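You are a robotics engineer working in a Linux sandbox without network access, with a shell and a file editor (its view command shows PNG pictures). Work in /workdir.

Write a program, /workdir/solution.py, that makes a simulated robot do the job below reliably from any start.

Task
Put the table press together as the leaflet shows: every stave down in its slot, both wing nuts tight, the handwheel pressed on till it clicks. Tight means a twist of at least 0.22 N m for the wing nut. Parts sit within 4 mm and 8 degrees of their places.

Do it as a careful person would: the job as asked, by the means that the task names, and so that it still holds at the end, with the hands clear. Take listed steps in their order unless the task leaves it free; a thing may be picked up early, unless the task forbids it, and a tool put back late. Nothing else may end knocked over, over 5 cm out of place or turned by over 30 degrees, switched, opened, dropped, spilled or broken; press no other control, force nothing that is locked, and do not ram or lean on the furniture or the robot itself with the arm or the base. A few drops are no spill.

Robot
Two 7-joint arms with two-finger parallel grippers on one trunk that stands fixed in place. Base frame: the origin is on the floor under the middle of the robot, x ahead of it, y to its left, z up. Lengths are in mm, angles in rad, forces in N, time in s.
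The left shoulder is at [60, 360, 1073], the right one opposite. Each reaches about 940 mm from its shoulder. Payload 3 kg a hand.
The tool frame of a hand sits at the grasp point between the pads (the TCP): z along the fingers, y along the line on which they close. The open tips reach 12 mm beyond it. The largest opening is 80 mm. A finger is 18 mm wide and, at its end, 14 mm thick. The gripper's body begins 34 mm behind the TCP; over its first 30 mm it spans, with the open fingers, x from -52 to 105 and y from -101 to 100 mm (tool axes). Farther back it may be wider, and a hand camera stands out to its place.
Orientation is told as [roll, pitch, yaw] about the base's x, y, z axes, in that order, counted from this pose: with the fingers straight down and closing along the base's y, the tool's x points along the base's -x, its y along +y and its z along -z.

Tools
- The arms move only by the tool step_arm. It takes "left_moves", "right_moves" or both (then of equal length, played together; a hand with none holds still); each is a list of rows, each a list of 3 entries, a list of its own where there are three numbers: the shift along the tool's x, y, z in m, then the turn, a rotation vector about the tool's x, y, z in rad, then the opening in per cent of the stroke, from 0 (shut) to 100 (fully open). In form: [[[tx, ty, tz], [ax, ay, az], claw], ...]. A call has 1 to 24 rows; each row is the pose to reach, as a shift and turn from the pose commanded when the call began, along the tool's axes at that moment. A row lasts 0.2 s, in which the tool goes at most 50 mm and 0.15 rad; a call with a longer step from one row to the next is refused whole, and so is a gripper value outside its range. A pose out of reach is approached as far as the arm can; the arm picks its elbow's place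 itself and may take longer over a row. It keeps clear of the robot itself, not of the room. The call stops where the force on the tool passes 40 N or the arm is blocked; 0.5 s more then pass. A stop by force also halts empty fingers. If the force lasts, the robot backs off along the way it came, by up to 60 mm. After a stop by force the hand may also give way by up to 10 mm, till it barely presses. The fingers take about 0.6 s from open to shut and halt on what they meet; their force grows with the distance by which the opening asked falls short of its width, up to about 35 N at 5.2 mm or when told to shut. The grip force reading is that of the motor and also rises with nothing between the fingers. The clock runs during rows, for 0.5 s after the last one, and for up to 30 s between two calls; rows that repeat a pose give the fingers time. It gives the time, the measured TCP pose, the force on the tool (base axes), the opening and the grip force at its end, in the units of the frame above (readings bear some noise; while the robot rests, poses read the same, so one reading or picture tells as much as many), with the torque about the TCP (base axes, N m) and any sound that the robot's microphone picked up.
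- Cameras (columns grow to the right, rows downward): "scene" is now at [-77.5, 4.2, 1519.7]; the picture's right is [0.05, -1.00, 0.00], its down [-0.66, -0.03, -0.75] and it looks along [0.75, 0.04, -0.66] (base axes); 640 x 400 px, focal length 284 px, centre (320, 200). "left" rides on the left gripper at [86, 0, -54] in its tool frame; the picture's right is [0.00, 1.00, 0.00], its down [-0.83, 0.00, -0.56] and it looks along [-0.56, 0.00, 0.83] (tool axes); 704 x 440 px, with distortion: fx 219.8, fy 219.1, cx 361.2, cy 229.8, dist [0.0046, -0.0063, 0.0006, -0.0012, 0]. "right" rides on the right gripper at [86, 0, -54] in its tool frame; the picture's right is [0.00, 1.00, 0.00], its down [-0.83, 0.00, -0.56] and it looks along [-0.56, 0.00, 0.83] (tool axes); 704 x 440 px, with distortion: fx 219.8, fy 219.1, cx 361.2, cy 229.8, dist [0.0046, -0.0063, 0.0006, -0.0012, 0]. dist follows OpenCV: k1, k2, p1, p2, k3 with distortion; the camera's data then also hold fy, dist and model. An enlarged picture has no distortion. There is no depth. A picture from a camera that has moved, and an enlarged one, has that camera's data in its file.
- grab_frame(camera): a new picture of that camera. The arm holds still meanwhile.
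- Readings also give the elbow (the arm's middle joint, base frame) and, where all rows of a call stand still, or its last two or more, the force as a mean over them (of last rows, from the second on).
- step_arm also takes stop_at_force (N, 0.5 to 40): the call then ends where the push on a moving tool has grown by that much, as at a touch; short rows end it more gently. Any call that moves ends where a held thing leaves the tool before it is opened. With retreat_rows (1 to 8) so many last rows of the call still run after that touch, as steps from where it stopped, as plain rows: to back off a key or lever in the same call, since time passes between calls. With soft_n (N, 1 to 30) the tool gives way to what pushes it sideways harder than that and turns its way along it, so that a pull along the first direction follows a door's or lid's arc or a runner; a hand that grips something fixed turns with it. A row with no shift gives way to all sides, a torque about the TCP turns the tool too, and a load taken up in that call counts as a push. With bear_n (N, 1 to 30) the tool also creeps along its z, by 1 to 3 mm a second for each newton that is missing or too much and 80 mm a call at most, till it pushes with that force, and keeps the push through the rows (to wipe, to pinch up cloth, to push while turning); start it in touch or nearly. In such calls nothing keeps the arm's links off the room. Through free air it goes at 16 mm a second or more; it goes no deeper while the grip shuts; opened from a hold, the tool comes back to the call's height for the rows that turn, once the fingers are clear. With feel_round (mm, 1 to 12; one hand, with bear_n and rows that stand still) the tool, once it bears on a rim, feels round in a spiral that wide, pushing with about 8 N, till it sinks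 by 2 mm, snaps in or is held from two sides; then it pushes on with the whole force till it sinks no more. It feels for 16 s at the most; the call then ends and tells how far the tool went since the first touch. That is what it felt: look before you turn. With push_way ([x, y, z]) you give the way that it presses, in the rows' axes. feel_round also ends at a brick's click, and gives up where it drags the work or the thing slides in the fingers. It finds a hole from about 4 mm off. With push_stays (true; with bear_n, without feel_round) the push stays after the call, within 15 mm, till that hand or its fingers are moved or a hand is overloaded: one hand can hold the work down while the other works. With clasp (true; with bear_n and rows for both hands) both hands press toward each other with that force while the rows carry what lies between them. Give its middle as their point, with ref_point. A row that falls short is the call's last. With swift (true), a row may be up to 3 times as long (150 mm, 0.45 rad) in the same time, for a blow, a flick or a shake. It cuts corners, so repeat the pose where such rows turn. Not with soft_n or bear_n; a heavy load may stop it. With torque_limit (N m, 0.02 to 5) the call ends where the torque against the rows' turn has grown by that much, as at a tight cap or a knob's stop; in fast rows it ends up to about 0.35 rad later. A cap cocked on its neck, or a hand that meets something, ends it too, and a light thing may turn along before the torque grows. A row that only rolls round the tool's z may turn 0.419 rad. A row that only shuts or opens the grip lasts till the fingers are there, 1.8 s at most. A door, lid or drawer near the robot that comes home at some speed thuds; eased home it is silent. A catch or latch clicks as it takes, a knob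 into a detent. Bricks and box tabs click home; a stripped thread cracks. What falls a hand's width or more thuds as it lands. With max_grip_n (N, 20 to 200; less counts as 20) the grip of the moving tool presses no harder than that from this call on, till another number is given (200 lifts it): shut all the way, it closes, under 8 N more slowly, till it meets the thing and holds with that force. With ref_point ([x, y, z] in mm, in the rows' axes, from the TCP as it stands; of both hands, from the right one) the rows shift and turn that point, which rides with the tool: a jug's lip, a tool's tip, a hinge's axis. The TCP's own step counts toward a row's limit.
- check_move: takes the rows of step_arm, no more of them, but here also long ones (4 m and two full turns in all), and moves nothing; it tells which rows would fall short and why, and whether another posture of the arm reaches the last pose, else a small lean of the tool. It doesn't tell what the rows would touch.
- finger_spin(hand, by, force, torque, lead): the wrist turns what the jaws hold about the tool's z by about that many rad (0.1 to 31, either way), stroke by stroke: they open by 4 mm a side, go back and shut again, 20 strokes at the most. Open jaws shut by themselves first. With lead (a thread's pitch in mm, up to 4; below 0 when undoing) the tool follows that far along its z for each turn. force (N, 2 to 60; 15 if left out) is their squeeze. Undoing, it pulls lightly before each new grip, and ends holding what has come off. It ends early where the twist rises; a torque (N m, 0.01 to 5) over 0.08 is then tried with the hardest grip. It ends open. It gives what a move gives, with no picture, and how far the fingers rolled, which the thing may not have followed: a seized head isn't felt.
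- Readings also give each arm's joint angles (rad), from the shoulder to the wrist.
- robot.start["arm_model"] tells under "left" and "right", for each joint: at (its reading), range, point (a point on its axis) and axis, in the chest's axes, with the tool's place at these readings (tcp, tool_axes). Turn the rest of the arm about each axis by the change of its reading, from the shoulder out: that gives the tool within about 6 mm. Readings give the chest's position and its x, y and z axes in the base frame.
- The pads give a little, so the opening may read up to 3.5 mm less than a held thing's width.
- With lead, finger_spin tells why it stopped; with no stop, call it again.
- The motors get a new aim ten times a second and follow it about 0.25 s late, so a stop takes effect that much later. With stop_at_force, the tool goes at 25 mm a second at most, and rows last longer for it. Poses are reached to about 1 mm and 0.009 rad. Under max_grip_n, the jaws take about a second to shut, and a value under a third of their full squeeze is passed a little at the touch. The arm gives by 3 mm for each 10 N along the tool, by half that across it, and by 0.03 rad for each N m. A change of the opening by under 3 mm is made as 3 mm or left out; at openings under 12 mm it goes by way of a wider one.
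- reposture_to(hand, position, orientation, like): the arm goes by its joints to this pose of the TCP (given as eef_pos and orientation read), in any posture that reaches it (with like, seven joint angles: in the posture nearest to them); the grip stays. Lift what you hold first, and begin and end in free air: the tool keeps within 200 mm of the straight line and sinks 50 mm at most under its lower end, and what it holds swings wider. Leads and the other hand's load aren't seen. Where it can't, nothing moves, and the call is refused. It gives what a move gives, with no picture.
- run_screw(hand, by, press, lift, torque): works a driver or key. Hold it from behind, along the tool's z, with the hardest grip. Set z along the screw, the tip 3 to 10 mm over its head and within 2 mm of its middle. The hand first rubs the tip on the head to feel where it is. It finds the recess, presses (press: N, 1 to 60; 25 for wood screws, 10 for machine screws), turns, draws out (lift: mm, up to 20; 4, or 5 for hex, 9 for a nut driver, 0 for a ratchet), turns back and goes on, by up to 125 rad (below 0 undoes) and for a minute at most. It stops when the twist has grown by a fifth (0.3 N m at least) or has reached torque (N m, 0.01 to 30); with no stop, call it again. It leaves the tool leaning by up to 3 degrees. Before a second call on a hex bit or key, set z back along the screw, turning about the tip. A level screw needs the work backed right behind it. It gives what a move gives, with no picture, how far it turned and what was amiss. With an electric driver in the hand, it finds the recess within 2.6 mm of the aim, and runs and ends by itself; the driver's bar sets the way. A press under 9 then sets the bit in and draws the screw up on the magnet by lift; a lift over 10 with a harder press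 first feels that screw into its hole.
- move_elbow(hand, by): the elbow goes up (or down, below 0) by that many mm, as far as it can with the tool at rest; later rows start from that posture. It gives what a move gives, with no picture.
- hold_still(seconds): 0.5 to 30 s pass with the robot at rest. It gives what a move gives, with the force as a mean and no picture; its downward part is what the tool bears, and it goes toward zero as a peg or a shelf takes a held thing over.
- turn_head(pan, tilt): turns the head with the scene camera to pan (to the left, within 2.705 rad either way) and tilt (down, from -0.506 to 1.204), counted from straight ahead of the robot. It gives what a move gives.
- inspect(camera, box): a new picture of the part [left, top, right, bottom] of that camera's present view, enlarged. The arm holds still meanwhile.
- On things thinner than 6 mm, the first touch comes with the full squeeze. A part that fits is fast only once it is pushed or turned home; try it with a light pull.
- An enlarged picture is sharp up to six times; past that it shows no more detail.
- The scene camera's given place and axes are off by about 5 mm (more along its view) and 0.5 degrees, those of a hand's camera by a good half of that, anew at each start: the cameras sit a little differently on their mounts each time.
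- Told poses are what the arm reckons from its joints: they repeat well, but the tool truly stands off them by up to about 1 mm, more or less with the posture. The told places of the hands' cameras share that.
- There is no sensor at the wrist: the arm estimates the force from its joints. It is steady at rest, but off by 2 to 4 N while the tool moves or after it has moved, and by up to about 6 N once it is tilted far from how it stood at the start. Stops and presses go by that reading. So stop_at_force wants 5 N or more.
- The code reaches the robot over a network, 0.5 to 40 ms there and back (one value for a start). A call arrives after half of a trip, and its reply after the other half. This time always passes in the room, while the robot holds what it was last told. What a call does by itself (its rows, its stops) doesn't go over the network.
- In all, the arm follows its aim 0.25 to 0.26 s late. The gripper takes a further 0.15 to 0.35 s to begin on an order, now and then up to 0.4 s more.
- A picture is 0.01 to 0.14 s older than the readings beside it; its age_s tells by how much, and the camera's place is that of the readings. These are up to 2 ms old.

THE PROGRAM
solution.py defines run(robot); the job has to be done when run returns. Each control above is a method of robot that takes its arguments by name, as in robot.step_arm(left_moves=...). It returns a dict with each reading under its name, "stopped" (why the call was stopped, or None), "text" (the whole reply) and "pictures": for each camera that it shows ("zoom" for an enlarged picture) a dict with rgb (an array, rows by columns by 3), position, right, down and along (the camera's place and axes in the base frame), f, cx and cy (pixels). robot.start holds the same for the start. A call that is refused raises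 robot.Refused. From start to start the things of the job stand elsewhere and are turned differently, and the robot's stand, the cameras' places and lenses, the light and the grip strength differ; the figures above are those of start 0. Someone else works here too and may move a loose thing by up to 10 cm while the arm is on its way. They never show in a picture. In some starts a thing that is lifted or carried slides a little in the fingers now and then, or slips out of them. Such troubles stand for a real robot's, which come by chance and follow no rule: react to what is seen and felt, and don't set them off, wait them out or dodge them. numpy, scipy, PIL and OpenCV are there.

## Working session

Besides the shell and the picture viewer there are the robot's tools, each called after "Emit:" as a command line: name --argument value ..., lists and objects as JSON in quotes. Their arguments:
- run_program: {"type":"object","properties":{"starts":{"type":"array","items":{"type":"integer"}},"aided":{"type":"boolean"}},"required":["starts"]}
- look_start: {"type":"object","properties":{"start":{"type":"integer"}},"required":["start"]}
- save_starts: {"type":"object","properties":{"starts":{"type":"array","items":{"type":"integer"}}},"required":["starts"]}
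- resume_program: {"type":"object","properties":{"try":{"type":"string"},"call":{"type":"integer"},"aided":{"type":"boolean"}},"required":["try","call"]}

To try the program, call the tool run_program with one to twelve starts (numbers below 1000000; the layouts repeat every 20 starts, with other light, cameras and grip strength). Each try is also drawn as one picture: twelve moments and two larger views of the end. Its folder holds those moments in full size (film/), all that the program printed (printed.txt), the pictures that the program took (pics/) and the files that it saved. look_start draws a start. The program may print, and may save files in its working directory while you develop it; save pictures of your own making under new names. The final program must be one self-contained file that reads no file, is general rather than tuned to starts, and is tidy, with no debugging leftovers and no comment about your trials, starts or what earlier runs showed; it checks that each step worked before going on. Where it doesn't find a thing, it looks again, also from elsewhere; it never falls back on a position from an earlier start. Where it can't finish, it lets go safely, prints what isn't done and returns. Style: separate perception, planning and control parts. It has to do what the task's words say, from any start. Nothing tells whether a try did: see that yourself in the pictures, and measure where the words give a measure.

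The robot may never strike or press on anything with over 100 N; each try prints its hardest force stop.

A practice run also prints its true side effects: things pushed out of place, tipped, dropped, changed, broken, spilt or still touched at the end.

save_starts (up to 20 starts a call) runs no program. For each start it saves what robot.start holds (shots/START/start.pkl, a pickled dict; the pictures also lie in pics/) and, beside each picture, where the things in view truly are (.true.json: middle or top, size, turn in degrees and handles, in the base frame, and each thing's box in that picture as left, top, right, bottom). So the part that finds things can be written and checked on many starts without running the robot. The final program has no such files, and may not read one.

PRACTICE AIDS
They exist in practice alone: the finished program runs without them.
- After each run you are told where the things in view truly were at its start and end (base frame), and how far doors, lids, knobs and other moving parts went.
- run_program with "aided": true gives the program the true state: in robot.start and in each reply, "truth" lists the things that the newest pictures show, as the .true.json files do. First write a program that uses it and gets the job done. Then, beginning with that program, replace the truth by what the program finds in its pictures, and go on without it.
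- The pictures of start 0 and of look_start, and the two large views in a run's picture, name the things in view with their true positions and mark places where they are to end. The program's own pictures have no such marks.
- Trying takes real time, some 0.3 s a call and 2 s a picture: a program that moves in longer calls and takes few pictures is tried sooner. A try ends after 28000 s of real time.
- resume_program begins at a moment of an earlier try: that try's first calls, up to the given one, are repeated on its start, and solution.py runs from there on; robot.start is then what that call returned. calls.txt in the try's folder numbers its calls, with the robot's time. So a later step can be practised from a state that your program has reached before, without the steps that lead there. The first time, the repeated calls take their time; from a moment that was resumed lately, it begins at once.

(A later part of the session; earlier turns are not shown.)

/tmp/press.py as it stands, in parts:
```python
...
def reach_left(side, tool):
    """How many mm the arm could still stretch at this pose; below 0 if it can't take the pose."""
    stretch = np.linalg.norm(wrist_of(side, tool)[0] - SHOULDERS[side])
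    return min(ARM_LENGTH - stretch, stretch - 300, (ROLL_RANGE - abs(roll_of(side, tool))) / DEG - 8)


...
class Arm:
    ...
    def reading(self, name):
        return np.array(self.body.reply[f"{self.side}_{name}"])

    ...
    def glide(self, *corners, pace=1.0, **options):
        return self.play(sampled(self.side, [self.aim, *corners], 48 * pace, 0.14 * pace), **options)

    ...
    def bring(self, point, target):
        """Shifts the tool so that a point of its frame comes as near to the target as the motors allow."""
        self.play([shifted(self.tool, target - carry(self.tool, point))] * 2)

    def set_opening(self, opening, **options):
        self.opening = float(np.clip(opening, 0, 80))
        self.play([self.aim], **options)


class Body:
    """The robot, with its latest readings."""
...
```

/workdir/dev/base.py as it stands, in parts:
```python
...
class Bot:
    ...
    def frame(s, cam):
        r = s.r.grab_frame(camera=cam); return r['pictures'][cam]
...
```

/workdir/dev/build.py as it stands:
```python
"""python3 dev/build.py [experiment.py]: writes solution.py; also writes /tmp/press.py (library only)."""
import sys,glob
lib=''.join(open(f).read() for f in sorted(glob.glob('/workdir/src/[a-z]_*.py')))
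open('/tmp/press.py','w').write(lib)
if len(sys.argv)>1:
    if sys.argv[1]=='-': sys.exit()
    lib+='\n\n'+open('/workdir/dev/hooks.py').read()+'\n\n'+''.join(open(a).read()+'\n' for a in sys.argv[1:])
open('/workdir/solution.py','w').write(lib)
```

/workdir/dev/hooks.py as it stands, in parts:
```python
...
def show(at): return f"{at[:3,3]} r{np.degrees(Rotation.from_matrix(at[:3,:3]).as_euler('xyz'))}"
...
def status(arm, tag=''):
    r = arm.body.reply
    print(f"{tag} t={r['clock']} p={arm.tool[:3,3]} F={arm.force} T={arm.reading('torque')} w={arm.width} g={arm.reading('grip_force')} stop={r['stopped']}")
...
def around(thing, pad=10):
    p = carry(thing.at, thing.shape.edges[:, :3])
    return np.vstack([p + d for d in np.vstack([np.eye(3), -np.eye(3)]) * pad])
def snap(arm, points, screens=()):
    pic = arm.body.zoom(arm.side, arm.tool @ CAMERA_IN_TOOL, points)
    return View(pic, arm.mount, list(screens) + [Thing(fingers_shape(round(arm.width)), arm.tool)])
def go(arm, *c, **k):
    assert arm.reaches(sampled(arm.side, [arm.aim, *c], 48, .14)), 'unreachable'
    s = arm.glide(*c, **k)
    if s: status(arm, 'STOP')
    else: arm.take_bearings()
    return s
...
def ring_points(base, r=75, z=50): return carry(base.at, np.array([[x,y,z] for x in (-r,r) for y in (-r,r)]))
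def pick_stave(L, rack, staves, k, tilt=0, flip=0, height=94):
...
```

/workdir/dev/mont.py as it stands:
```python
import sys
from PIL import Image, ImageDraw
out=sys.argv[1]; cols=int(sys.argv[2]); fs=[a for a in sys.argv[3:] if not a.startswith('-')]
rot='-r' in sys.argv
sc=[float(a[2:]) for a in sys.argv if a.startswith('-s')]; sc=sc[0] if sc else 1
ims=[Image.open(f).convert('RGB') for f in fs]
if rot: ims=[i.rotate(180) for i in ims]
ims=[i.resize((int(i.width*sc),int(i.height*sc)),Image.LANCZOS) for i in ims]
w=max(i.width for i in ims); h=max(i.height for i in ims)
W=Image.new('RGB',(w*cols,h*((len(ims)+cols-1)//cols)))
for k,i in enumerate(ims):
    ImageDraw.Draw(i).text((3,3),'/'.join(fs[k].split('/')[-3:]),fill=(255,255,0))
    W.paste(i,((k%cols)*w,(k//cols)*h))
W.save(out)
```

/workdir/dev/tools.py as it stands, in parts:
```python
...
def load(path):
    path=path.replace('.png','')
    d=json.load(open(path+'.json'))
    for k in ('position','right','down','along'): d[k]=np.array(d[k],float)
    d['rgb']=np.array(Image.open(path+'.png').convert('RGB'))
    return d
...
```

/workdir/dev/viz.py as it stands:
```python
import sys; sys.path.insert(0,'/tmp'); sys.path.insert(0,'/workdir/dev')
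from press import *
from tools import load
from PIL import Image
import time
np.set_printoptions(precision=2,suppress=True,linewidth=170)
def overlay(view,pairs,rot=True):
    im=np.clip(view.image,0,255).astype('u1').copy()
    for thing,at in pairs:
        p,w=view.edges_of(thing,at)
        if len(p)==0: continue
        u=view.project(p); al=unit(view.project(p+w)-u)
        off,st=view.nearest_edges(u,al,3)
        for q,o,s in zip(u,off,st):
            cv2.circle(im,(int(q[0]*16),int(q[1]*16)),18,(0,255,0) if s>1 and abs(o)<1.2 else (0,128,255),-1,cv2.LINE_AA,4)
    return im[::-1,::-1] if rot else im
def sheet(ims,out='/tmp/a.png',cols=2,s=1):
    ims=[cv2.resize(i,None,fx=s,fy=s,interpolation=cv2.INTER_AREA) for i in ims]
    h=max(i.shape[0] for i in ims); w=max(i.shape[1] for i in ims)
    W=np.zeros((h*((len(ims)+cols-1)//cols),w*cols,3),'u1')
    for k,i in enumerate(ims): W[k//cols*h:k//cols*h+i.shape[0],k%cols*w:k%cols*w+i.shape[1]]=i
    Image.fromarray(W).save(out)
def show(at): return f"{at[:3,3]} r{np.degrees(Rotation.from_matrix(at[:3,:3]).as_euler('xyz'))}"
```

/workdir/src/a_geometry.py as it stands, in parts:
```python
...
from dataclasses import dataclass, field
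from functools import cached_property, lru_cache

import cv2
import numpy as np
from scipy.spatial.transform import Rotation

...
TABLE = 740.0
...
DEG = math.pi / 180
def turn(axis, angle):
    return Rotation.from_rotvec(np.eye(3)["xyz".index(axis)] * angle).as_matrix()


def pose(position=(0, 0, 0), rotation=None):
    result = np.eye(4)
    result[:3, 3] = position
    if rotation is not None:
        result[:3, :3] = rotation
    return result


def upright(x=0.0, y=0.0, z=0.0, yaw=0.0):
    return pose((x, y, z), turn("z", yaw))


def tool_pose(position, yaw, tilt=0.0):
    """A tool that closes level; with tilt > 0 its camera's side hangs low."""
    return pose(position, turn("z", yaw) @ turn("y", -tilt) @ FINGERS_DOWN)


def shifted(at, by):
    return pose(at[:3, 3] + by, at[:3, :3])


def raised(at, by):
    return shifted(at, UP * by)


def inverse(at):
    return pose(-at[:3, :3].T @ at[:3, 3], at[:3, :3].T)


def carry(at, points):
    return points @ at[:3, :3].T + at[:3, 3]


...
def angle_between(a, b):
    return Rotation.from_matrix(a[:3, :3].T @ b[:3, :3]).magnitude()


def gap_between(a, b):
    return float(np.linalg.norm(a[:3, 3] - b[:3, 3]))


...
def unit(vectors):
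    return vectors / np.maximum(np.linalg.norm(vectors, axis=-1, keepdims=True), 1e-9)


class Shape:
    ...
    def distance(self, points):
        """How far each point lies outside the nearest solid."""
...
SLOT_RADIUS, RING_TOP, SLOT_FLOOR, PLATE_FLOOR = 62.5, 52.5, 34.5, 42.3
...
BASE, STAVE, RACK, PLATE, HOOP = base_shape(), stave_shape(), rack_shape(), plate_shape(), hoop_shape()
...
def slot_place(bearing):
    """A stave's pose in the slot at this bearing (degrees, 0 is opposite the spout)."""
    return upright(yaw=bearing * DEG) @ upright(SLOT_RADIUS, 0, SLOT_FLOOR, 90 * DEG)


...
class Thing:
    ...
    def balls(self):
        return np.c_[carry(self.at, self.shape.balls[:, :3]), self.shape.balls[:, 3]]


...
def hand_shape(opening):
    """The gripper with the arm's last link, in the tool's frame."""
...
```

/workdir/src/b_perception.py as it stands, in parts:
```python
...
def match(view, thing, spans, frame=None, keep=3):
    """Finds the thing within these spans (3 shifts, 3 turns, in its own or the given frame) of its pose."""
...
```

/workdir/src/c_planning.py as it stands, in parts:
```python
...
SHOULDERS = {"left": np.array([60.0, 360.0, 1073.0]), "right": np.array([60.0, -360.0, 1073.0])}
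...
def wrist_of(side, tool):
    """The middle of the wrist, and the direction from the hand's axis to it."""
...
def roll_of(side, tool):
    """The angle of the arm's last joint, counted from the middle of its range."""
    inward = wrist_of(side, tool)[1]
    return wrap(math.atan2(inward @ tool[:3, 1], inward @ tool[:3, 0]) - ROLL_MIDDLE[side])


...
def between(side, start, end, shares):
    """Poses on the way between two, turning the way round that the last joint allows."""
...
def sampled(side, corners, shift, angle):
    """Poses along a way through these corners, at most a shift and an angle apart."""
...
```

Emit:
run_program --starts '[0]'

```text
start 0: the program ran to its end; ended at 65 s after 64 calls; force stops 0; side effects: none; picture: runs/010_start0/film.png
truly, at the start (base frame, mm): strainer plate middle [911.0, 445.0, 754.0], turned 148.0 degrees; hoop middle [866.0, 246.0, 755.0], turned 92.0 degrees; press head middle [886.0, -135.0, 797.0], turned -103.0 degrees; stave middle [628.0, 414.0, 798.0], turned -85.0 degrees; stave middle [632.0, 368.0, 798.0], turned -85.0 degrees; stave middle [637.0, 322.0, 798.0], turned -85.0 degrees; stave middle [641.0, 276.0, 798.0], turned -85.0 degrees; stave middle [674.0, 418.0, 798.0], turned -85.0 degrees; stave middle [678.0, 372.0, 798.0], turned -85.0 degrees; stave middle [682.0, 326.0, 798.0], turned -85.0 degrees; stave middle [687.0, 281.0, 798.0], turned -85.0 degrees; stave middle [719.0, 422.0, 798.0], turned -85.0 degrees; stave middle [724.0, 377.0, 798.0], turned -85.0 degrees; stave middle [728.0, 331.0, 798.0], turned -85.0 degrees; stave middle [733.0, 285.0, 798.0], turned -85.0 degrees; washer middle [644.0, -273.0, 762.0], turned -77.0 degrees
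truly, at the end (base frame, mm): strainer plate middle [911.0, 445.0, 754.0], turned 148.0 degrees; hoop middle [866.0, 246.0, 755.0], turned 92.0 degrees; press head middle [886.0, -135.0, 797.0], turned -103.0 degrees; stave middle [628.0, 414.0, 798.0], turned -85.0 degrees; stave middle [632.0, 368.0, 798.0], turned -85.0 degrees; stave middle [637.0, 322.0, 798.0], turned -85.0 degrees; stave middle [736.0, 82.0, 825.0], turned -29.0 degrees; stave middle [674.0, 418.0, 798.0], turned -85.0 degrees; stave middle [678.0, 372.0, 798.0], turned -85.0 degrees; stave middle [682.0, 326.0, 798.0], turned -85.0 degrees; stave middle [687.0, 281.0, 798.0], turned -85.0 degrees; stave middle [719.0, 422.0, 798.0], turned -85.0 degrees; stave middle [724.0, 377.0, 798.0], turned -85.0 degrees; stave middle [728.0, 331.0, 798.0], turned -85.0 degrees; stave middle [733.0, 285.0, 798.0], turned -85.0 degrees; washer middle [644.0, -273.0, 762.0], turned -77.0 degrees
calib left [790.25  50.9  741.51] r[ 0.02 -0.03 -0.08] [-1.72  2.02  1.36] r[ 0.14 -0.31 -0.18]
rack [680.27 350.18 740.73] r[0.07 0.05 5.46] 0.8196804964997757 449 [0.18 0.17 0.16 0.   0.   0.  ]
grip t=19.8 p=[641.7 277.4 842.1] F=[ 0.6 -0.8  3.7] T=[0.17 0.05 0.01] w=8.2 g=34.6 stop=None
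grip [ 0.67 -0.   93.41] r[180.    -0.05 180.  ] -> [ 0.01 -0.61 93.64] r[ 179.53   -0.05 -179.13] 0.9841682124783775 43 [0.72 0.2  0.48 0.   0.01 0.01]
held [-0.26 -0.72 93.39] r[ 179.45    0.01 -178.99] 0.9033522115757795 43 [0.75 0.24 0.55 0.   0.01 0.01]
base [790.05  50.8  741.57] r[ 0.03 -0.04 -0.07] 0.9586212012998951 351 [0.21 0.13 0.23 0.   0.   0.  ]
(0, 0) [ 0.   -0.43 21.21] -> [-0.05 -0.34 13.91] [-1.2 -1.3  0.9] [0.11 0.01 0.38]
(0, 1) [ 0.4   1.08 20.81] -> [ 0.21 -0.02 13.61] [-0.1  0.3  1.4] [ 0.09 -0.1   0.06]
(0, -1) [-0.03 -0.74 20.41] -> [ 0.19 -2.38 17.51] [-0.9  1.5  8.4] [ 0.04 -0.02  0.22]
(0, 2) [ 0.71  1.77 20.41] -> [ 0.66  1.05 17.41] [-1.5  0.8  7.1] [0.27 0.34 0.04]
(0, -2) [-0.14 -2.54 20.21] -> [-0.13 -1.99 13.61] [-1.7 -0.3  0.9] [0.29 0.19 0.18]
(1, 0) [ 1.2  -0.26 20.81] -> [ 0.8  -0.65 12.81] [ 0.3 -0.3  1.7] [0.03 0.13 0.02]
(-1, 0) [-0.43  0.   20.71] -> [-0.18 -0.44 13.91] [0.9 0.7 1.5] [0.24 0.11 0.09]
(2, 0) [ 2.29 -0.51 20.71] -> [ 2.38 -1.09 17.41] [-1.3  0.3  7.3] [0.22 0.22 0.04]
(-2, 0) [-1.43 -0.46 20.61] -> [-1.04 -1.06 17.31] [-1.4  0.8  7.3] [0.06 0.3  0.07]
(3, 0) [ 3.39  0.5  20.41] -> [ 3.65 -0.79 17.51] [-1.6  0.7  8.2] [ 0.18  0.23 -0.03]
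(-3, 0) [-2.48 -0.13 20.31] -> [-2.64 -0.58 17.41] [-2.1  0.2  7.7] [0.05 0.23 0.21]
in t=62.7 p=[737.   81.9 869.1] F=[ 0.5 -1.4  3.3] T=[0.1  0.02 0.  ] w=8.2 g=35.2 stop=stopped in row 15 (left hand): the force on the tool changed by as much as was asked; the commanded pose now lies on the row's line, as far along as the tool got
[ 0.72 -0.78 -0.59]
seated [-0.02 -0.07 -0.37] r[-0.13  0.13 -0.26] 0.9817612170768643 45 [0.87 0.26 0.92 0.   0.01 0.01]
```

```bash
cd /workdir; cat > dev/x3.py <<'EOF'
def lean_insert(L, base, placed, bearing, grip, lean, final, flip):
    slot = base.at @ slot_place(bearing) @ upright(z=RING_TOP - SLOT_FLOOR)     # y inward, origin in the mouth
    def entry(depth):
        return slot @ pose((0, 0.15, 0), turn('x', -lean)) @ upright(z=-depth, yaw=flip)
    go(L, raised(L.aim, 20), raised(entry(0), 95) @ inverse(grip), raised(entry(-3), 8) @ inverse(grip))
    held = Thing(STAVE, L.tool @ grip)
    v = snap(L, np.vstack([around(held, 5), ring_points(base)]), [held, base] + placed)
    m = match(v, held, (2,.6,2,.02,.03,.03), L.tool); print('held', show(inverse(L.tool) @ m.at), m.support, m.count, m.doubt)
    m = match(v, base, (2,2,2,.01,.01,.01)); print('base', show(m.at), m.support, m.count); base.at = m.at
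    slot = base.at @ slot_place(bearing) @ upright(z=RING_TOP - SLOT_FLOOR)
    foot = grip[:3, 3]
    L.bring(foot, entry(-4)[:3, 3]); print('start', carry(inverse(slot) @ L.tool, foot))
    top = L.tool; f0 = L.force; axis = entry(0)[:3, 2]
    for d in (7, 9, 11):
        L.glide(shifted(top, -axis * d), pace=.03)
        print(d, carry(inverse(slot) @ L.tool, foot), L.force - f0, L.reading('torque'), L.width)
    opening = 9*math.cos(final) + 24*math.sin(final) + 4
    L.set_opening(opening); status(L, 'open'); snap(L, np.vstack([around(held, 5), ring_points(base)]))
    rel = inverse(slot) @ L.tool
    rot = turn('x', -(final - lean)) @ rel[:3, :3]
    tip = np.array([0, math.copysign(opening / 2, rot[1, 1]), 12])
    end = slot @ pose(np.array([rel[0, 3], 4.5, 72]) - rot @ tip, rot)
    print('reach', reach_left('left', top), reach_left('left', end))
    go(L, end, pace=.08); status(L, 'pushed'); snap(L, np.vstack([around(held, 5), ring_points(base)]))
    go(L, shifted(end, -end[:3, 2] * 40), pace=.5)
    goal = base.at @ slot_place(bearing); st = Thing(STAVE, goal)
    v = snap(L, around(st, 20), [base] + placed); m = match(v, st, (2,2,12,.05,.03,.03)); print('seated', show(inverse(goal) @ m.at), m.support, m.count, m.doubt)
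    placed.append(st)
    go(L, shifted(L.aim, (-40, 0, 80)))
def run(robot):
    body = Body(robot); L, R = body.arms['left'], body.arms['right']
    go(R, tool_pose((400,-450,1150), 0))
    L.mount, B, _, RA = pickle.load(open('/workdir/runs/010_start0/state.pkl', 'rb'))
    base = Thing(BASE, B); rack = Thing(RACK, RA); staves = list(range(12)); placed = []
    for k, bearing, lean, final in ((0, 0, 12, 18), (1, 30, 20, 28), (2, -30, 25, 30)):
        g0, grip = pick_stave(L, rack, staves, k)
        lean_insert(L, base, placed, bearing, grip, lean*DEG, final*DEG, math.pi)
EOF
python3 dev/build.py dev/x3.py
```

```text
(no output)
```

Emit:
run_program --starts '[0]'

```text
start 0: the program ran to its end; ended at 76 s after 86 calls; force stops 0; side effects: none; picture: runs/011_start0/film.png
truly, at the start (base frame, mm): strainer plate middle [911.0, 445.0, 754.0], turned 148.0 degrees; hoop middle [866.0, 246.0, 755.0], turned 92.0 degrees; press head middle [886.0, -135.0, 797.0], turned -103.0 degrees; stave middle [628.0, 414.0, 798.0], turned -85.0 degrees; stave middle [632.0, 368.0, 798.0], turned -85.0 degrees; stave middle [637.0, 322.0, 798.0], turned -85.0 degrees; stave middle [641.0, 276.0, 798.0], turned -85.0 degrees; stave middle [674.0, 418.0, 798.0], turned -85.0 degrees; stave middle [678.0, 372.0, 798.0], turned -85.0 degrees; stave middle [682.0, 326.0, 798.0], turned -85.0 degrees; stave middle [687.0, 281.0, 798.0], turned -85.0 degrees; stave middle [719.0, 422.0, 798.0], turned -85.0 degrees; stave middle [724.0, 377.0, 798.0], turned -85.0 degrees; stave middle [728.0, 331.0, 798.0], turned -85.0 degrees; stave middle [733.0, 285.0, 798.0], turned -85.0 degrees; washer middle [644.0, -273.0, 762.0], turned -77.0 degrees
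truly, at the end (base frame, mm): strainer plate middle [911.0, 445.0, 754.0], turned 148.0 degrees; hoop middle [866.0, 246.0, 755.0], turned 92.0 degrees; press head middle [886.0, -135.0, 797.0], turned -103.0 degrees; stave middle [628.0, 414.0, 798.0], turned -85.0 degrees; stave middle [844.0, 19.0, 825.0], turned 150.0 degrees; stave middle [808.0, 76.0, 794.0], turned 81.0 degrees; stave middle [839.0, -83.0, 744.0], turned 88.0 degrees; stave middle [674.0, 418.0, 798.0], turned -85.0 degrees; stave middle [678.0, 372.0, 798.0], turned -85.0 degrees; stave middle [682.0, 326.0, 798.0], turned -85.0 degrees; stave middle [687.0, 281.0, 798.0], turned -85.0 degrees; stave middle [719.0, 422.0, 798.0], turned -85.0 degrees; stave middle [724.0, 377.0, 798.0], turned -85.0 degrees; stave middle [728.0, 331.0, 798.0], turned -85.0 degrees; stave middle [732.0, 285.0, 798.0], turned -85.0 degrees; washer middle [644.0, -273.0, 762.0], turned -77.0 degrees
13.3] [ 0.44  0.04 -0.09] 8.2
open t=21.6 p=[833.   51.  886.2] F=[-0.4 -0.9  1.9] T=[ 0.31  0.09 -0.09] w=20.4 g=0.1 stop=None
reach 17.283078095940255 12.829250255266174
pushed t=24.2 p=[853.5  51.7 878. ] F=[-0.2 -0.9  2.6] T=[0.18 0.15 0.02] w=20.4 g=0.0 stop=None
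seated [-0.4   1.17 -4.7 ] r[-1.87 -0.28  0.31] 0.4845915115724615 42 [0.9  0.67 1.1  0.01 0.01 0.01]
rack [680.52 350.34 740.85] r[0.03 0.05 5.41] 0.8436438644085235 402 [0.17 0.14 0.14 0.   0.   0.  ]
grip t=34.0 p=[637.7 323.5 843.3] F=[-0.3 -0.5  2.3] T=[0.21 0.15 0.14] w=8.2 g=35.0 stop=None
grip [ 0.26 -0.   94.42] r[180.     0.29 180.  ] -> [-0.66 -0.43 94.69] r[ 179.63    0.37 -179.09] 0.9446887430088474 43 [0.72 0.21 0.48 0.   0.01 0.01]
held [-0.64 -1.01 94.69] r[ 179.3     0.37 -178.98] 0.38848768027402447 43 [0.98 0.25 0.94 0.01 0.01 0.01]
base [790.02  50.72 741.04] r[0.01 0.01 0.04] 0.9144924454698474 363
start [0.57 1.15 2.93]
7 [ 0.97 -1.74 -4.77] [0.6 1.1 0.3] [0.08 0.18 0.17] 8.4
9 [ 0.26 -2.37 -6.97] [0.1 1.  0.7] [0.19 0.04 0.09] 8.4
11 [ 0.37 -2.78 -7.87] [0.4 0.9 0.6] [0.24 0.05 0.15] 8.4
open t=45.7 p=[818.1  67.1 874.5] F=[-0.3 -0.9  2.8] T=[0.24 0.05 0.15] w=23.4 g=0.1 stop=None
reach 37.07311109124748 30.407932620938368
pushed t=48.9 p=[843.8  82.1 880.8] F=[-0.9 -1.5  2.2] T=[ 0.19  0.04 -0.14] w=23.4 g=0.0 stop=None
seated [-0.    0.17 -0.52] r[ 0.27  0.08 -0.03] 0.22962131068926103 45 [0.88 0.72 1.42 0.01 0.01 0.01]
rack [680.18 350.08 740.52] r[0.02 0.02 5.39] 0.8410544424128559 352 [0.18 0.15 0.17 0.   0.   0.  ]
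grip t=57.9 p=[632.  369.  841.8] F=[-0.6 -0.9  2.2] T=[ 0.11 -0.03 -0.06] w=8.2 g=34.9 stop=None
grip [-0.66 -0.   93.25] r[180.     0.27 180.  ] -> [-1.33 -0.53 93.07] r[ 179.59    0.33 -179.17] 0.9396643576991248 43 [0.69 0.21 0.42 0.   0.01 0.01]
held [-0.6  -1.   93.34] r[ 179.34    0.1  -179.11] 0.9321313231007672 43 [0.75 0.23 0.57 0.   0.01 0.01]
base [789.86  50.77 741.19] r[0.08 0.   0.01] 0.9084956795979657 302
start [0.1  1.55 3.54]
7 [-0.39 -1.36 -2.78] [ 0.1 -0.9 -0.7] [0.05 0.27 0.08] 8.2
9 [-0.4  -1.42 -3.23] [-2.  -0.4  1. ] [0.09 0.29 0.08] 8.2
11 [-0.68 -2.05 -3.25] [-3.9  0.7  4.3] [0.12 0.33 0.02] 8.2
open t=71.3 p=[812.2  38.5 874.7] F=[-0.5 -0.8  1.9] T=[0.19 0.1  0.17] w=23.3 g=0.2 stop=None
reach 70.54902368023909 41.750720390534184
pushed t=73.9 p=[844.   19.8 882.2] F=[-1.7 -0.4  2.4] T=[0.15 0.08 0.05] w=23.3 g=0.0 stop=None
seated [ 0.03  0.49 -0.3 ] r[-0.04  0.12 -0.52] 0.6895634309209053 37 [0.85 0.53 0.92 0.01 0.01 0.01]
```

```bash
cd /workdir; head -12 runs/011_start0/printed.txt; python3 dev/mont.py /tmp/a.png 4 -r -s0.56 $(ls runs/011_start0/pics/*zoom.png | sed -n '3,6p;9,12p;15,18p')
```

```text
rack [680.3  350.18 740.8 ] r[0.07 0.03 5.45] 0.8224337255523063 443 [0.17 0.16 0.14 0.   0.   0.  ]
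grip t=8.5 p=[641.5 277.3 843.1] F=[0.7 0.1 3.3] T=[0.03 0.21 0.06] w=8.2 g=34.8 stop=None
grip [ 0.74 -0.   94.36] r[180.   -0.2 180. ] -> [ 0.11 -0.33 94.14] r[ 179.7    -0.22 -179.09] 0.9760482852129873 43 [0.7  0.21 0.44 0.   0.01 0.01]
held [ 0.6  -0.72 94.76] r[ 179.45   -0.28 -178.92] 0.9586496609668409 44 [0.66 0.21 0.44 0.   0.01 0.01]
base [789.97  50.93 741.13] r[ 0.08  0.01 -0.02] 0.9905486168503996 324
start [0.93 2.04 1.8 ]
7 [ 0.94 -0.06  0.48] [-4.2  0.9 10.7] [ 0.39  0.08 -0.02] 8.2
9 [ 0.75 -0.36  0.7 ] [-4.3  1.  11.2] [ 0.37  0.02 -0.05] 8.2
11 [ 0.12 -0.83  0.46] [-3.7  0.8 13.3] [ 0.44  0.04 -0.09] 8.2
open t=21.6 p=[833.   51.  886.2] F=[-0.4 -0.9  1.9] T=[ 0.31  0.09 -0.09] w=20.4 g=0.1 stop=None
reach 17.283078095940255 12.829250255266174
pushed t=24.2 p=[853.5  51.7 878. ] F=[-0.2 -0.9  2.6] T=[0.18 0.15 0.02] w=20.4 g=0.0 stop=None
```

View /tmp/a.png

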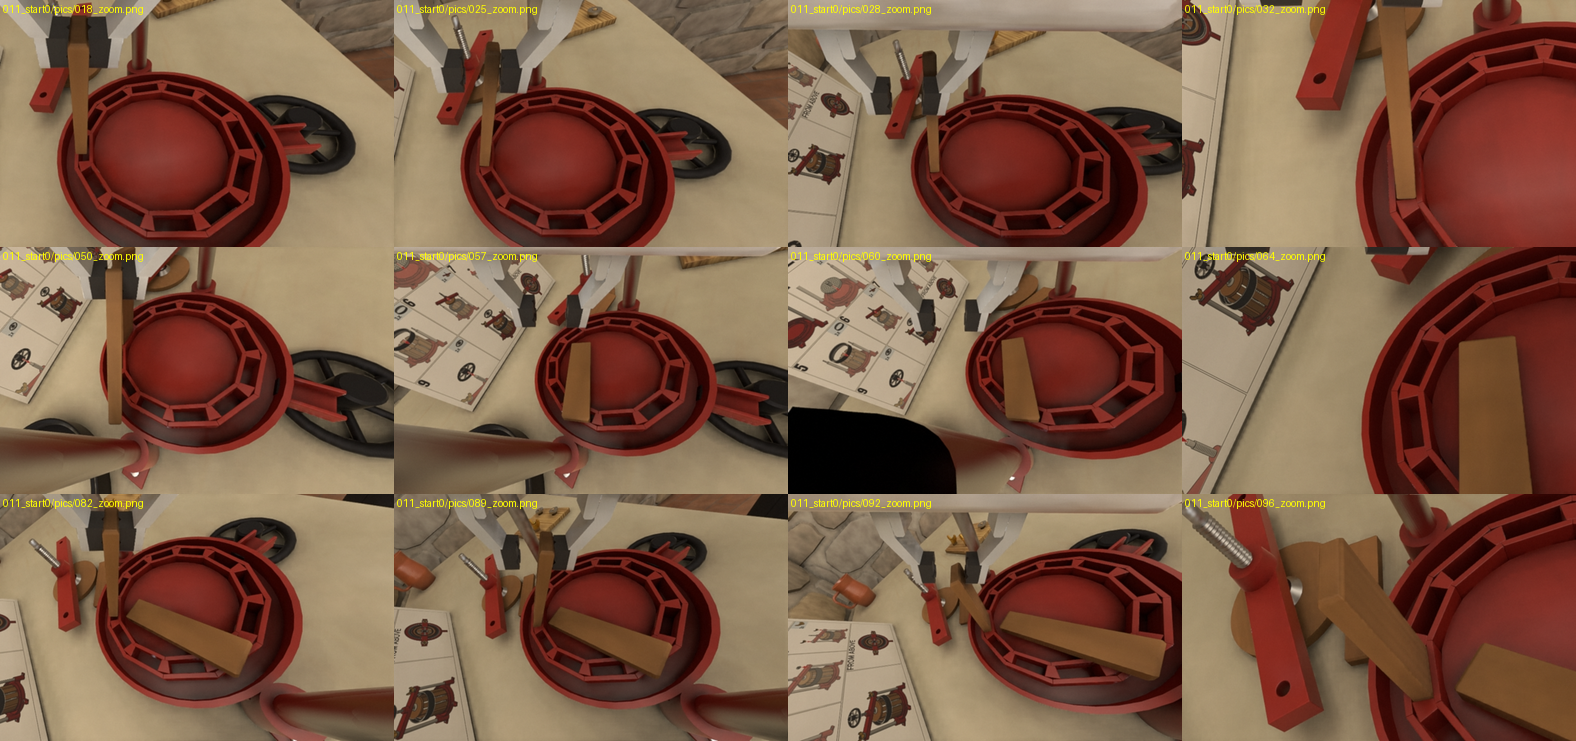

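```bash
cd /workdir; cat >> src/c_planning.py <<'EOF'


@dataclass
class Load:
    """A part in a hand, with its pose in the tool's frame."""
    thing: Thing
    grip: np.ndarray


class Room:
    """The things that a hand has to keep clear of."""

    def __init__(self, things):
        self.balls = np.vstack([thing.balls() for thing in things])

    def clearance(self, side, tool, opening, load=None):
        """The least distance from the hand, its wrist and its load to a thing or the table (40 at most)."""
        hand = hand_shape(round(opening))
        points, radii = self.balls[:, :3], self.balls[:, 3]
        local = carry(inverse(tool), points)
        near = (np.abs(local - (25, 0, -120)) < (125, 150, 175)).all(1)
        gaps = [40.0, carry(tool, hand.balls[:, :3])[:, 2].min() - TABLE]
        if near.any():
            gaps.append((hand.distance(local[near]) - radii[near]).min())
        wrist, inward = wrist_of(side, tool)
        high = points[:, 2] > wrist[2] - 130
        if high.any():
            across = 70 * np.cross(tool[:3, 2], inward)
            home = unit(SHOULDERS[side] - wrist)
            centres = wrist + np.array([-across, 0 * across, across, 70 * home, 140 * home])
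            gaps.append((cdist(centres, points[high]) - radii[high]).min() - 54)
        if load:
            at = tool @ load.grip
            local = carry(inverse(at), points)
            near = np.linalg.norm(local, axis=1) < 170
            gaps.append(carry(at, load.thing.shape.balls[:, :3])[:, 2].min() - TABLE)
            if near.any():
                gaps.append((load.thing.shape.distance(local[near]) - radii[near]).min())
        return min(gaps)

    def routes(self, side, start, end, opening, load=None):
        """Free ways from one pose to another, as lists of corners; the short ones come first."""
        wanted = [min(22.0, self.clearance(side, p, opening, load) - 1.5) for p in (start, end)]
        least_reach = min(4.0, reach_left(side, start) - 1, reach_left(side, end) - 1)

        def free(corners):
            poses = sampled(side, [start, *corners], 18, 0.1)
            if any(reach_left(side, p) < least_reach for p in poses):
                return False
            for p in poses[len(poses) // 2:] + poses[:len(poses) // 2]:
                away = [max(gap_between(p, q) + 100 * angle_between(p, q) - 50, 0) for q in (start, end)]
                if self.clearance(side, p, opening, load) < min(22.0, *(w + 0.1 * a for w, a in zip(wanted, away))):
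                    return False
            return True

        def homeward(tool, by):
            return shifted(tool, by * unit((SHOULDERS[side] - tool[:3, 3]) * (1, 0.5, 0)))

        if free([end]):
            yield [end]
        top = max(start[2, 3], end[2, 3])
        for rise, back in sorted(product((0, 40, 85, 140), (0, 50, 120, 200)), key=sum):
            first, last = (raised(p, top + rise - p[2, 3]) for p in (start, end))
            middle = homeward(between(side, first, last, [0.5])[0], back)
            ways = [[first, middle, last, end]]
            if back:
                ways += [[homeward(first, back), homeward(last, back), end],
                         [first, homeward(first, back), homeward(last, back), last, end],
                         [first, shifted(first, (-back, 0, 0)), shifted(last, (-back, 0, 0)), last, end]]
            yield from filter(free, ways)


@dataclass
class Grip:
    """A way to hold a part: the tool's pose in the part's frame, and the opening to approach with."""
    tool: np.ndarray
    opening: float
    width: float
    cost: float = 0.0


@dataclass
class Goal:
    """The pose in which a part is let go, and how far it comes straight down to that."""
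    at: np.ndarray
    drop: float
    cost: float = 0.0
    mouth: np.ndarray = None
    lean: float = 0.0


@dataclass
class Transfer:
    side: str
    thing: Thing
    start: np.ndarray
    grip: Grip
    goal: Goal
    cost: float


def column_cost(room, side, tool, opening, height):
    """The cost of coming straight down to a pose: it grows as reach or clearance get scarce."""
    poses = [raised(tool, h) for h in (0, height, 12, *np.arange(30, height - 10, 25))]
    reach = min(reach_left(side, p) for p in poses[:2])
    if reach < 6:
        return math.inf
    gap = 40.0
    for p in poses:
        gap = min(gap, room.clearance(side, p, opening))
        if gap < 2:
            return math.inf
    return 30 / (gap - 1) + 40 / reach


def nudge_pose(room, side, tool, goal):
    """The pose and opening in which loosened fingers have stood a leaning stave upright in its slot."""
    local = inverse(goal.mouth) @ tool
    way = math.copysign(1, goal.lean)
    for more in np.arange(0, 20, 3) * DEG:
        slant = abs(goal.lean) + more
        opening = 9 * math.cos(slant) + 24 * math.sin(slant) + 4.5
        rotation = turn("x", -way * more) @ local[:3, :3]
        tips = np.array([[x, math.copysign(opening / 2, way * rotation[1, 1]), 12] for x in (-9, 9)]) @ rotation.T
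        tip = tips[tips[:, 2].argmin()]
        result = goal.mouth @ pose((local[0, 3], way * 4.5 - tip[1], 71 - tip[2]), rotation)
        cost = column_cost(room, side, result, opening, 40)
        if cost < math.inf:
            return result, opening, cost + more / DEG / 4
    return None, 0, math.inf


def goal_cost(room, side, grip, goal):
    tool = goal.at @ grip.tool
    cost = goal.cost + column_cost(room, side, tool, grip.opening, goal.drop)
    if goal.lean and cost < math.inf:
        cost += nudge_pose(room, side, tool, goal)[2]
    return cost


def cheapest(options, cost_of, floor_of, ceiling=math.inf):
    """The option of least cost, and that cost; floor_of gives a quick lower bound."""
    best = None, math.inf
    for option in sorted(options, key=floor_of):
        if floor_of(option) >= min(best[1], ceiling):
            break
        cost = cost_of(option)
        if cost < best[1]:
            best = option, cost
    return best


def plan_transfer(things, thing, starts, grips, goals, lift, sides=tuple(SHOULDERS), ceiling=math.inf):
    """The best arm and grip to take a part, from one of its like poses, to one of the goals."""
    room = Room([other for other in things if other is not thing])
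    best = None
    for grip, side in product(sorted(grips, key=lambda g: g.cost), sides):
        if grip.cost + 2 >= ceiling:
            break
        reached = [at for at in starts if reach_left(side, at @ grip.tool) >= 6]
        if not reached:
            continue
        goal, placing = cheapest(goals, lambda g: goal_cost(room, side, grip, g), lambda g: g.cost + 1.5,
                                 ceiling - grip.cost)
        if grip.cost + placing >= ceiling:
            continue
        start, taking = cheapest(reached, lambda at: column_cost(room, side, at @ grip.tool, grip.opening, lift)
                                 + abs(roll_of(side, at @ grip.tool) - roll_of(side, goal.at @ grip.tool)) / 2,
                                 lambda at: 1.5)
        if grip.cost + placing + taking < ceiling:
            ceiling = grip.cost + placing + taking
            best = Transfer(side, thing, start, grip, goal, ceiling)
    return best


def spun(at, count):
    """The poses in which a part with this many like sides looks the same."""
    return [at @ upright(yaw=k * 2 * math.pi / count) for k in range(count)]


def tilts(most, step=5):
    return np.arange(-most, most + 1, step) * DEG


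def over_tip(tip_height, tilt):
    """The TCP's height at which the lowest corner of the fingertips has this height."""
    return tip_height + 12 * math.cos(tilt) + 9 * abs(math.sin(tilt))


def stave_grips():
    return [Grip(tool_pose((-4 * math.sin(t) * back, 0, 94), 0, t), 19, 9, abs(t) / DEG / 8 + back / 2)
            for t in tilts(60) for back in (0, 1) if abs(t) > 30 * DEG or not back]


def stave_goals(seat, depth):
    """Upright and home; or, for more reach, leaning with only its foot in the slot."""
    mouth = raised(seat, depth)
    goals = [Goal(at, 115, 0, mouth) for at in spun(seat, 2)]
    for lean in np.outer((-1, 1), np.arange(9, 28, 3) * DEG).ravel():
        leaning = mouth @ pose((0, 0, -3), turn("x", -lean))
        goals += [Goal(at, 100, 4 + abs(lean) / DEG / 3, mouth, lean) for at in spun(leaning, 2)]
    return goals


def plate_grips():
    return [Grip(tool_pose((0, 0, over_tip(12.5, t)), 0, t), 32, 18, abs(t) / DEG / 6) for t in tilts(50)]


def hoop_grips():
    return [Grip(tool_pose((0, 73.5, over_tip(19.5, t)), flip, t), 15, 3, abs(t) / DEG / 3)
            for t in tilts(35) for flip in (0, math.pi)]


def head_grips():
    return [Grip(tool_pose((0, 0, 88), yaw * DEG, t), 34, 14, abs(t) / DEG / 6)
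            for t in tilts(50) for yaw in range(0, 180, 15)]


def washer_grips():
    return [Grip(tool_pose((0, 0, over_tip(-3 - 5 * abs(math.sin(t)), t)), 0, t), 38, 26, abs(t) / DEG / 6)
            for t in tilts(40)]


def nut_grips():
    return [Grip(tool_pose((0, 0, over_tip(2.5 - 4 * abs(math.sin(t)), t)), 0, t), 30, 18, abs(t) / DEG / 4)
            for t in tilts(35)]


def wheel_grips():
    return [Grip(tool_pose((0, 0, over_tip(13, t)), 0, t), 38, 26, abs(t) / DEG / 5) for t in tilts(45)]
EOF
python3 - <<'EOF'
s=open('/workdir/src/a_geometry.py').read()
s=s.replace("from functools import cached_property, lru_cache\n","from functools import cached_property, lru_cache\nfrom itertools import product\n")
s=s.replace("from scipy.spatial.transform","from scipy.spatial.distance import cdist\nfrom scipy.spatial.transform")
open('/workdir/src/a_geometry.py','w').write(s)
EOF
python3 dev/build.py -; cat shots/0/pics/000_scene.true.json | head -c 900; echo; cat > dev/layouts.py <<'EOF'
import sys,json,glob; sys.path.insert(0,'/workdir/dev')
from viz import *
BASES=[(789.5,50.4),(786,44),(810,38),(780,-16),(786,106),(828,-6),(798,-108),(786,56),(820,-58),(780,56),(764,48),(784,-50),(800,-2),(780,-56),(776,6),(774,92),(800,-104),(778,72),(790,-86),(788,-100)]
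def truth(n):
    out={}
    for f in glob.glob(f'/workdir/shots/{n}/pics/*.true.json'):
        d=json.load(open(f)); d=d if isinstance(d,list) else d['things']
        for t in d: out[(t['name'],tuple(t['middle']))]=t
    return list(out.values())
if __name__=='__main__':
    for n in range(20):
        T=truth(n); st=np.array([t['middle'] for t in T if t['name']=='stave'])
        print(n,BASES[n],len(st),st.mean(0)[:2].round() if len(st) else '',[(t['name'][:6],t['middle'][:2],t.get('turn',t.get('turned'))) for t in T if t['name']!='stave'])
EOF
python3 dev/layouts.py
```

```text
{"time_s": 0.0, "things": [{"name": "strainer plate", "centre": [911.0, 445.0, 754.0], "size": [106.0, 106.0, 28.0], "yaw": 148.0, "tilt": 0, "foot_top_z": [740.0, 768.0], "box": [220, 171, 245, 187]}, {"name": "hoop", "centre": [866.0, 246.0, 755.0], "size": [150.0, 150.0, 31.0], "yaw": 92.0, "tilt": 0, "foot_top_z": [740.0, 771.0], "box": [257, 172, 292, 200]}, {"name": "press head", "centre": [886.0, -135.0, 797.0], "size": [236.0, 104.0, 114.0], "yaw": -103.0, "tilt": 0, "foot_top_z": [740.0, 854.0], "box": [354, 190, 375, 195]}, {"name": "stave", "centre": [628.0, 414.0, 798.0], "size": [9.0, 25.0, 100.0], "yaw": -85.0, "tilt": 0, "foot_top_z": [748.0, 848.0], "box": [211, 204, 220, 225]}, {"name": "stave", "centre": [632.0, 368.0, 798.0], "size": [9.0, 25.0, 100.0], "yaw": -85.0, "tilt": 0, "foot_top_z": [748.0, 848.0], "box": [224, 203, 233, 225]}, {"name": "stave", "centre": [637Traceback (most recent call last):
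  File "/workdir/dev/layouts.py", line 12, in <module>
    T=truth(n); st=np.array([t['middle'] for t in T if t['name']=='stave'])
  File "/workdir/dev/layouts.py", line 8, in truth
    for t in d: out[(t['name'],tuple(t['middle']))]=t
                                     ~^^^^^^^^^^
KeyError: 'middle'
```

```bash
cd /workdir; sed -i "s/'middle'/'centre'/g; s/t.get('turn',t.get('turned'))/t['yaw']/" dev/layouts.py; python3 dev/layouts.py
```

```text
0 (789.5, 50.4) 12 [680. 349.] [('strain', [911.0, 445.0], 148.0), ('hoop', [866.0, 246.0], 92.0), ('press ', [886.0, -135.0], -103.0), ('washer', [644.0, -273.0], -77.0)]
1 (786, 44) 12 [678. 348.] [('strain', [909.0, 346.0], -3.0), ('hoop', [894.0, 192.0], 88.0), ('press ', [867.0, -139.0], 84.0), ('washer', [609.0, -238.0], -85.0)]
2 (810, 38) 12 [646. 318.] [('strain', [768.0, 515.0], 134.0), ('hoop', [893.0, 301.0], -143.0), ('press ', [846.0, -248.0], -93.0), ('washer', [621.0, -192.0], -86.0)]
3 (780, -16) 12 [677. 228.] [('strain', [715.0, 432.0], 108.0), ('hoop', [889.0, 295.0], 176.0), ('press ', [865.0, -224.0], 106.0), ('washer', [601.0, -359.0], -83.0)]
4 (786, 106) 12 [654. 412.] [('strain', [896.0, 489.0], 119.0), ('hoop', [891.0, 282.0], -15.0), ('press ', [925.0, -336.0], -84.0), ('washer', [717.0, -289.0], -70.0)]
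5 (828, -6) 12 [717. 180.] [('strain', [846.0, 456.0], 51.0), ('hoop', [923.0, 247.0], -99.0), ('press ', [930.0, -233.0], -68.0), ('washer', [717.0, -226.0], -127.0)]
6 (798, -108) 12 [670.  60.] [('strain', [919.0, 292.0], -11.0), ('hoop', [874.0, 55.0], 180.0), ('press ', [883.0, -358.0], 94.0), ('washer', [677.0, -417.0], -103.0)]
7 (786, 56) 12 [637. 271.] [('strain', [798.0, 549.0], -1.0), ('hoop', [835.0, 299.0], 96.0), ('press ', [848.0, -152.0], -87.0), ('washer', [640.0, -208.0], -82.0)]
8 (820, -58) 12 [653. 201.] [('strain', [792.0, 395.0], 151.0), ('hoop', [884.0, 194.0], 82.0), ('press ', [955.0, -411.0], 123.0), ('washer', [694.0, -382.0], -106.0)]
9 (780, 56) 12 [678. 244.] [('strain', [712.0, 477.0], -178.0), ('hoop', [919.0, 365.0], 172.0), ('press ', [905.0, -369.0], 108.0), ('washer', [664.0, -268.0], -119.0)]
10 (764, 48) 12 [642. 317.] [('strain', [672.0, 542.0], 178.0), ('hoop', [832.0, 285.0], 67.0), ('press ', [878.0, -238.0], -107.0), ('washer', [659.0, -215.0], -106.0)]
11 (784, -50) 12 [684. 186.] [('strain', [714.0, 440.0], -125.0), ('hoop', [894.0, 178.0], -89.0), ('press ', [876.0, -325.0], 75.0), ('washer', [629.0, -420.0], -83.0)]
12 (800, -2) 12 [656. 229.] [('strain', [789.0, 472.0], 13.0), ('hoop', [853.0, 217.0], -104.0), ('press ', [969.0, -344.0], 157.0), ('washer', [672.0, -349.0], -121.0)]
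13 (780, -56) 12 [677. 198.] [('strain', [771.0, 420.0], 23.0), ('hoop', [898.0, 83.0], -6.0), ('press ', [944.0, -423.0], 21.0), ('washer', [657.0, -406.0], -76.0)]
14 (776, 6) 12 [656. 256.] [('strain', [727.0, 444.0], 125.0), ('hoop', [861.0, 224.0], 89.0), ('press ', [889.0, -207.0], -75.0), ('washer', [684.0, -289.0], -87.0)]
15 (774, 92) 12 [659. 321.] [('strain', [688.0, 507.0], -101.0), ('hoop', [884.0, 303.0], -124.0), ('press ', [898.0, -148.0], -95.0), ('washer', [641.0, -140.0], -75.0)]
16 (800, -104) 12 [644. 117.] [('strain', [869.0, 309.0], -79.0), ('hoop', [866.0, 71.0], -65.0), ('press ', [970.0, -444.0], -137.0), ('washer', [692.0, -439.0], -63.0)]
17 (778, 72) 12 [657. 347.] [('strain', [829.0, 489.0], -111.0), ('hoop', [915.0, 284.0], -94.0), ('press ', [899.0, -8.0], 93.0), ('washer', [629.0, -313.0], -91.0)]
18 (790, -86) 12 [688. 168.] [('strain', [784.0, 384.0], -87.0), ('hoop', [885.0, 118.0], 76.0), ('press ', [970.0, -453.0], -1.0), ('washer', [711.0, -315.0], -119.0)]
19 (788, -100) 12 [656. 158.] [('strain', [844.0, 335.0], -179.0), ('hoop', [842.0, 107.0], -95.0), ('press ', [859.0, -337.0], 101.0), ('washer', [635.0, -455.0], -60.0)]
```

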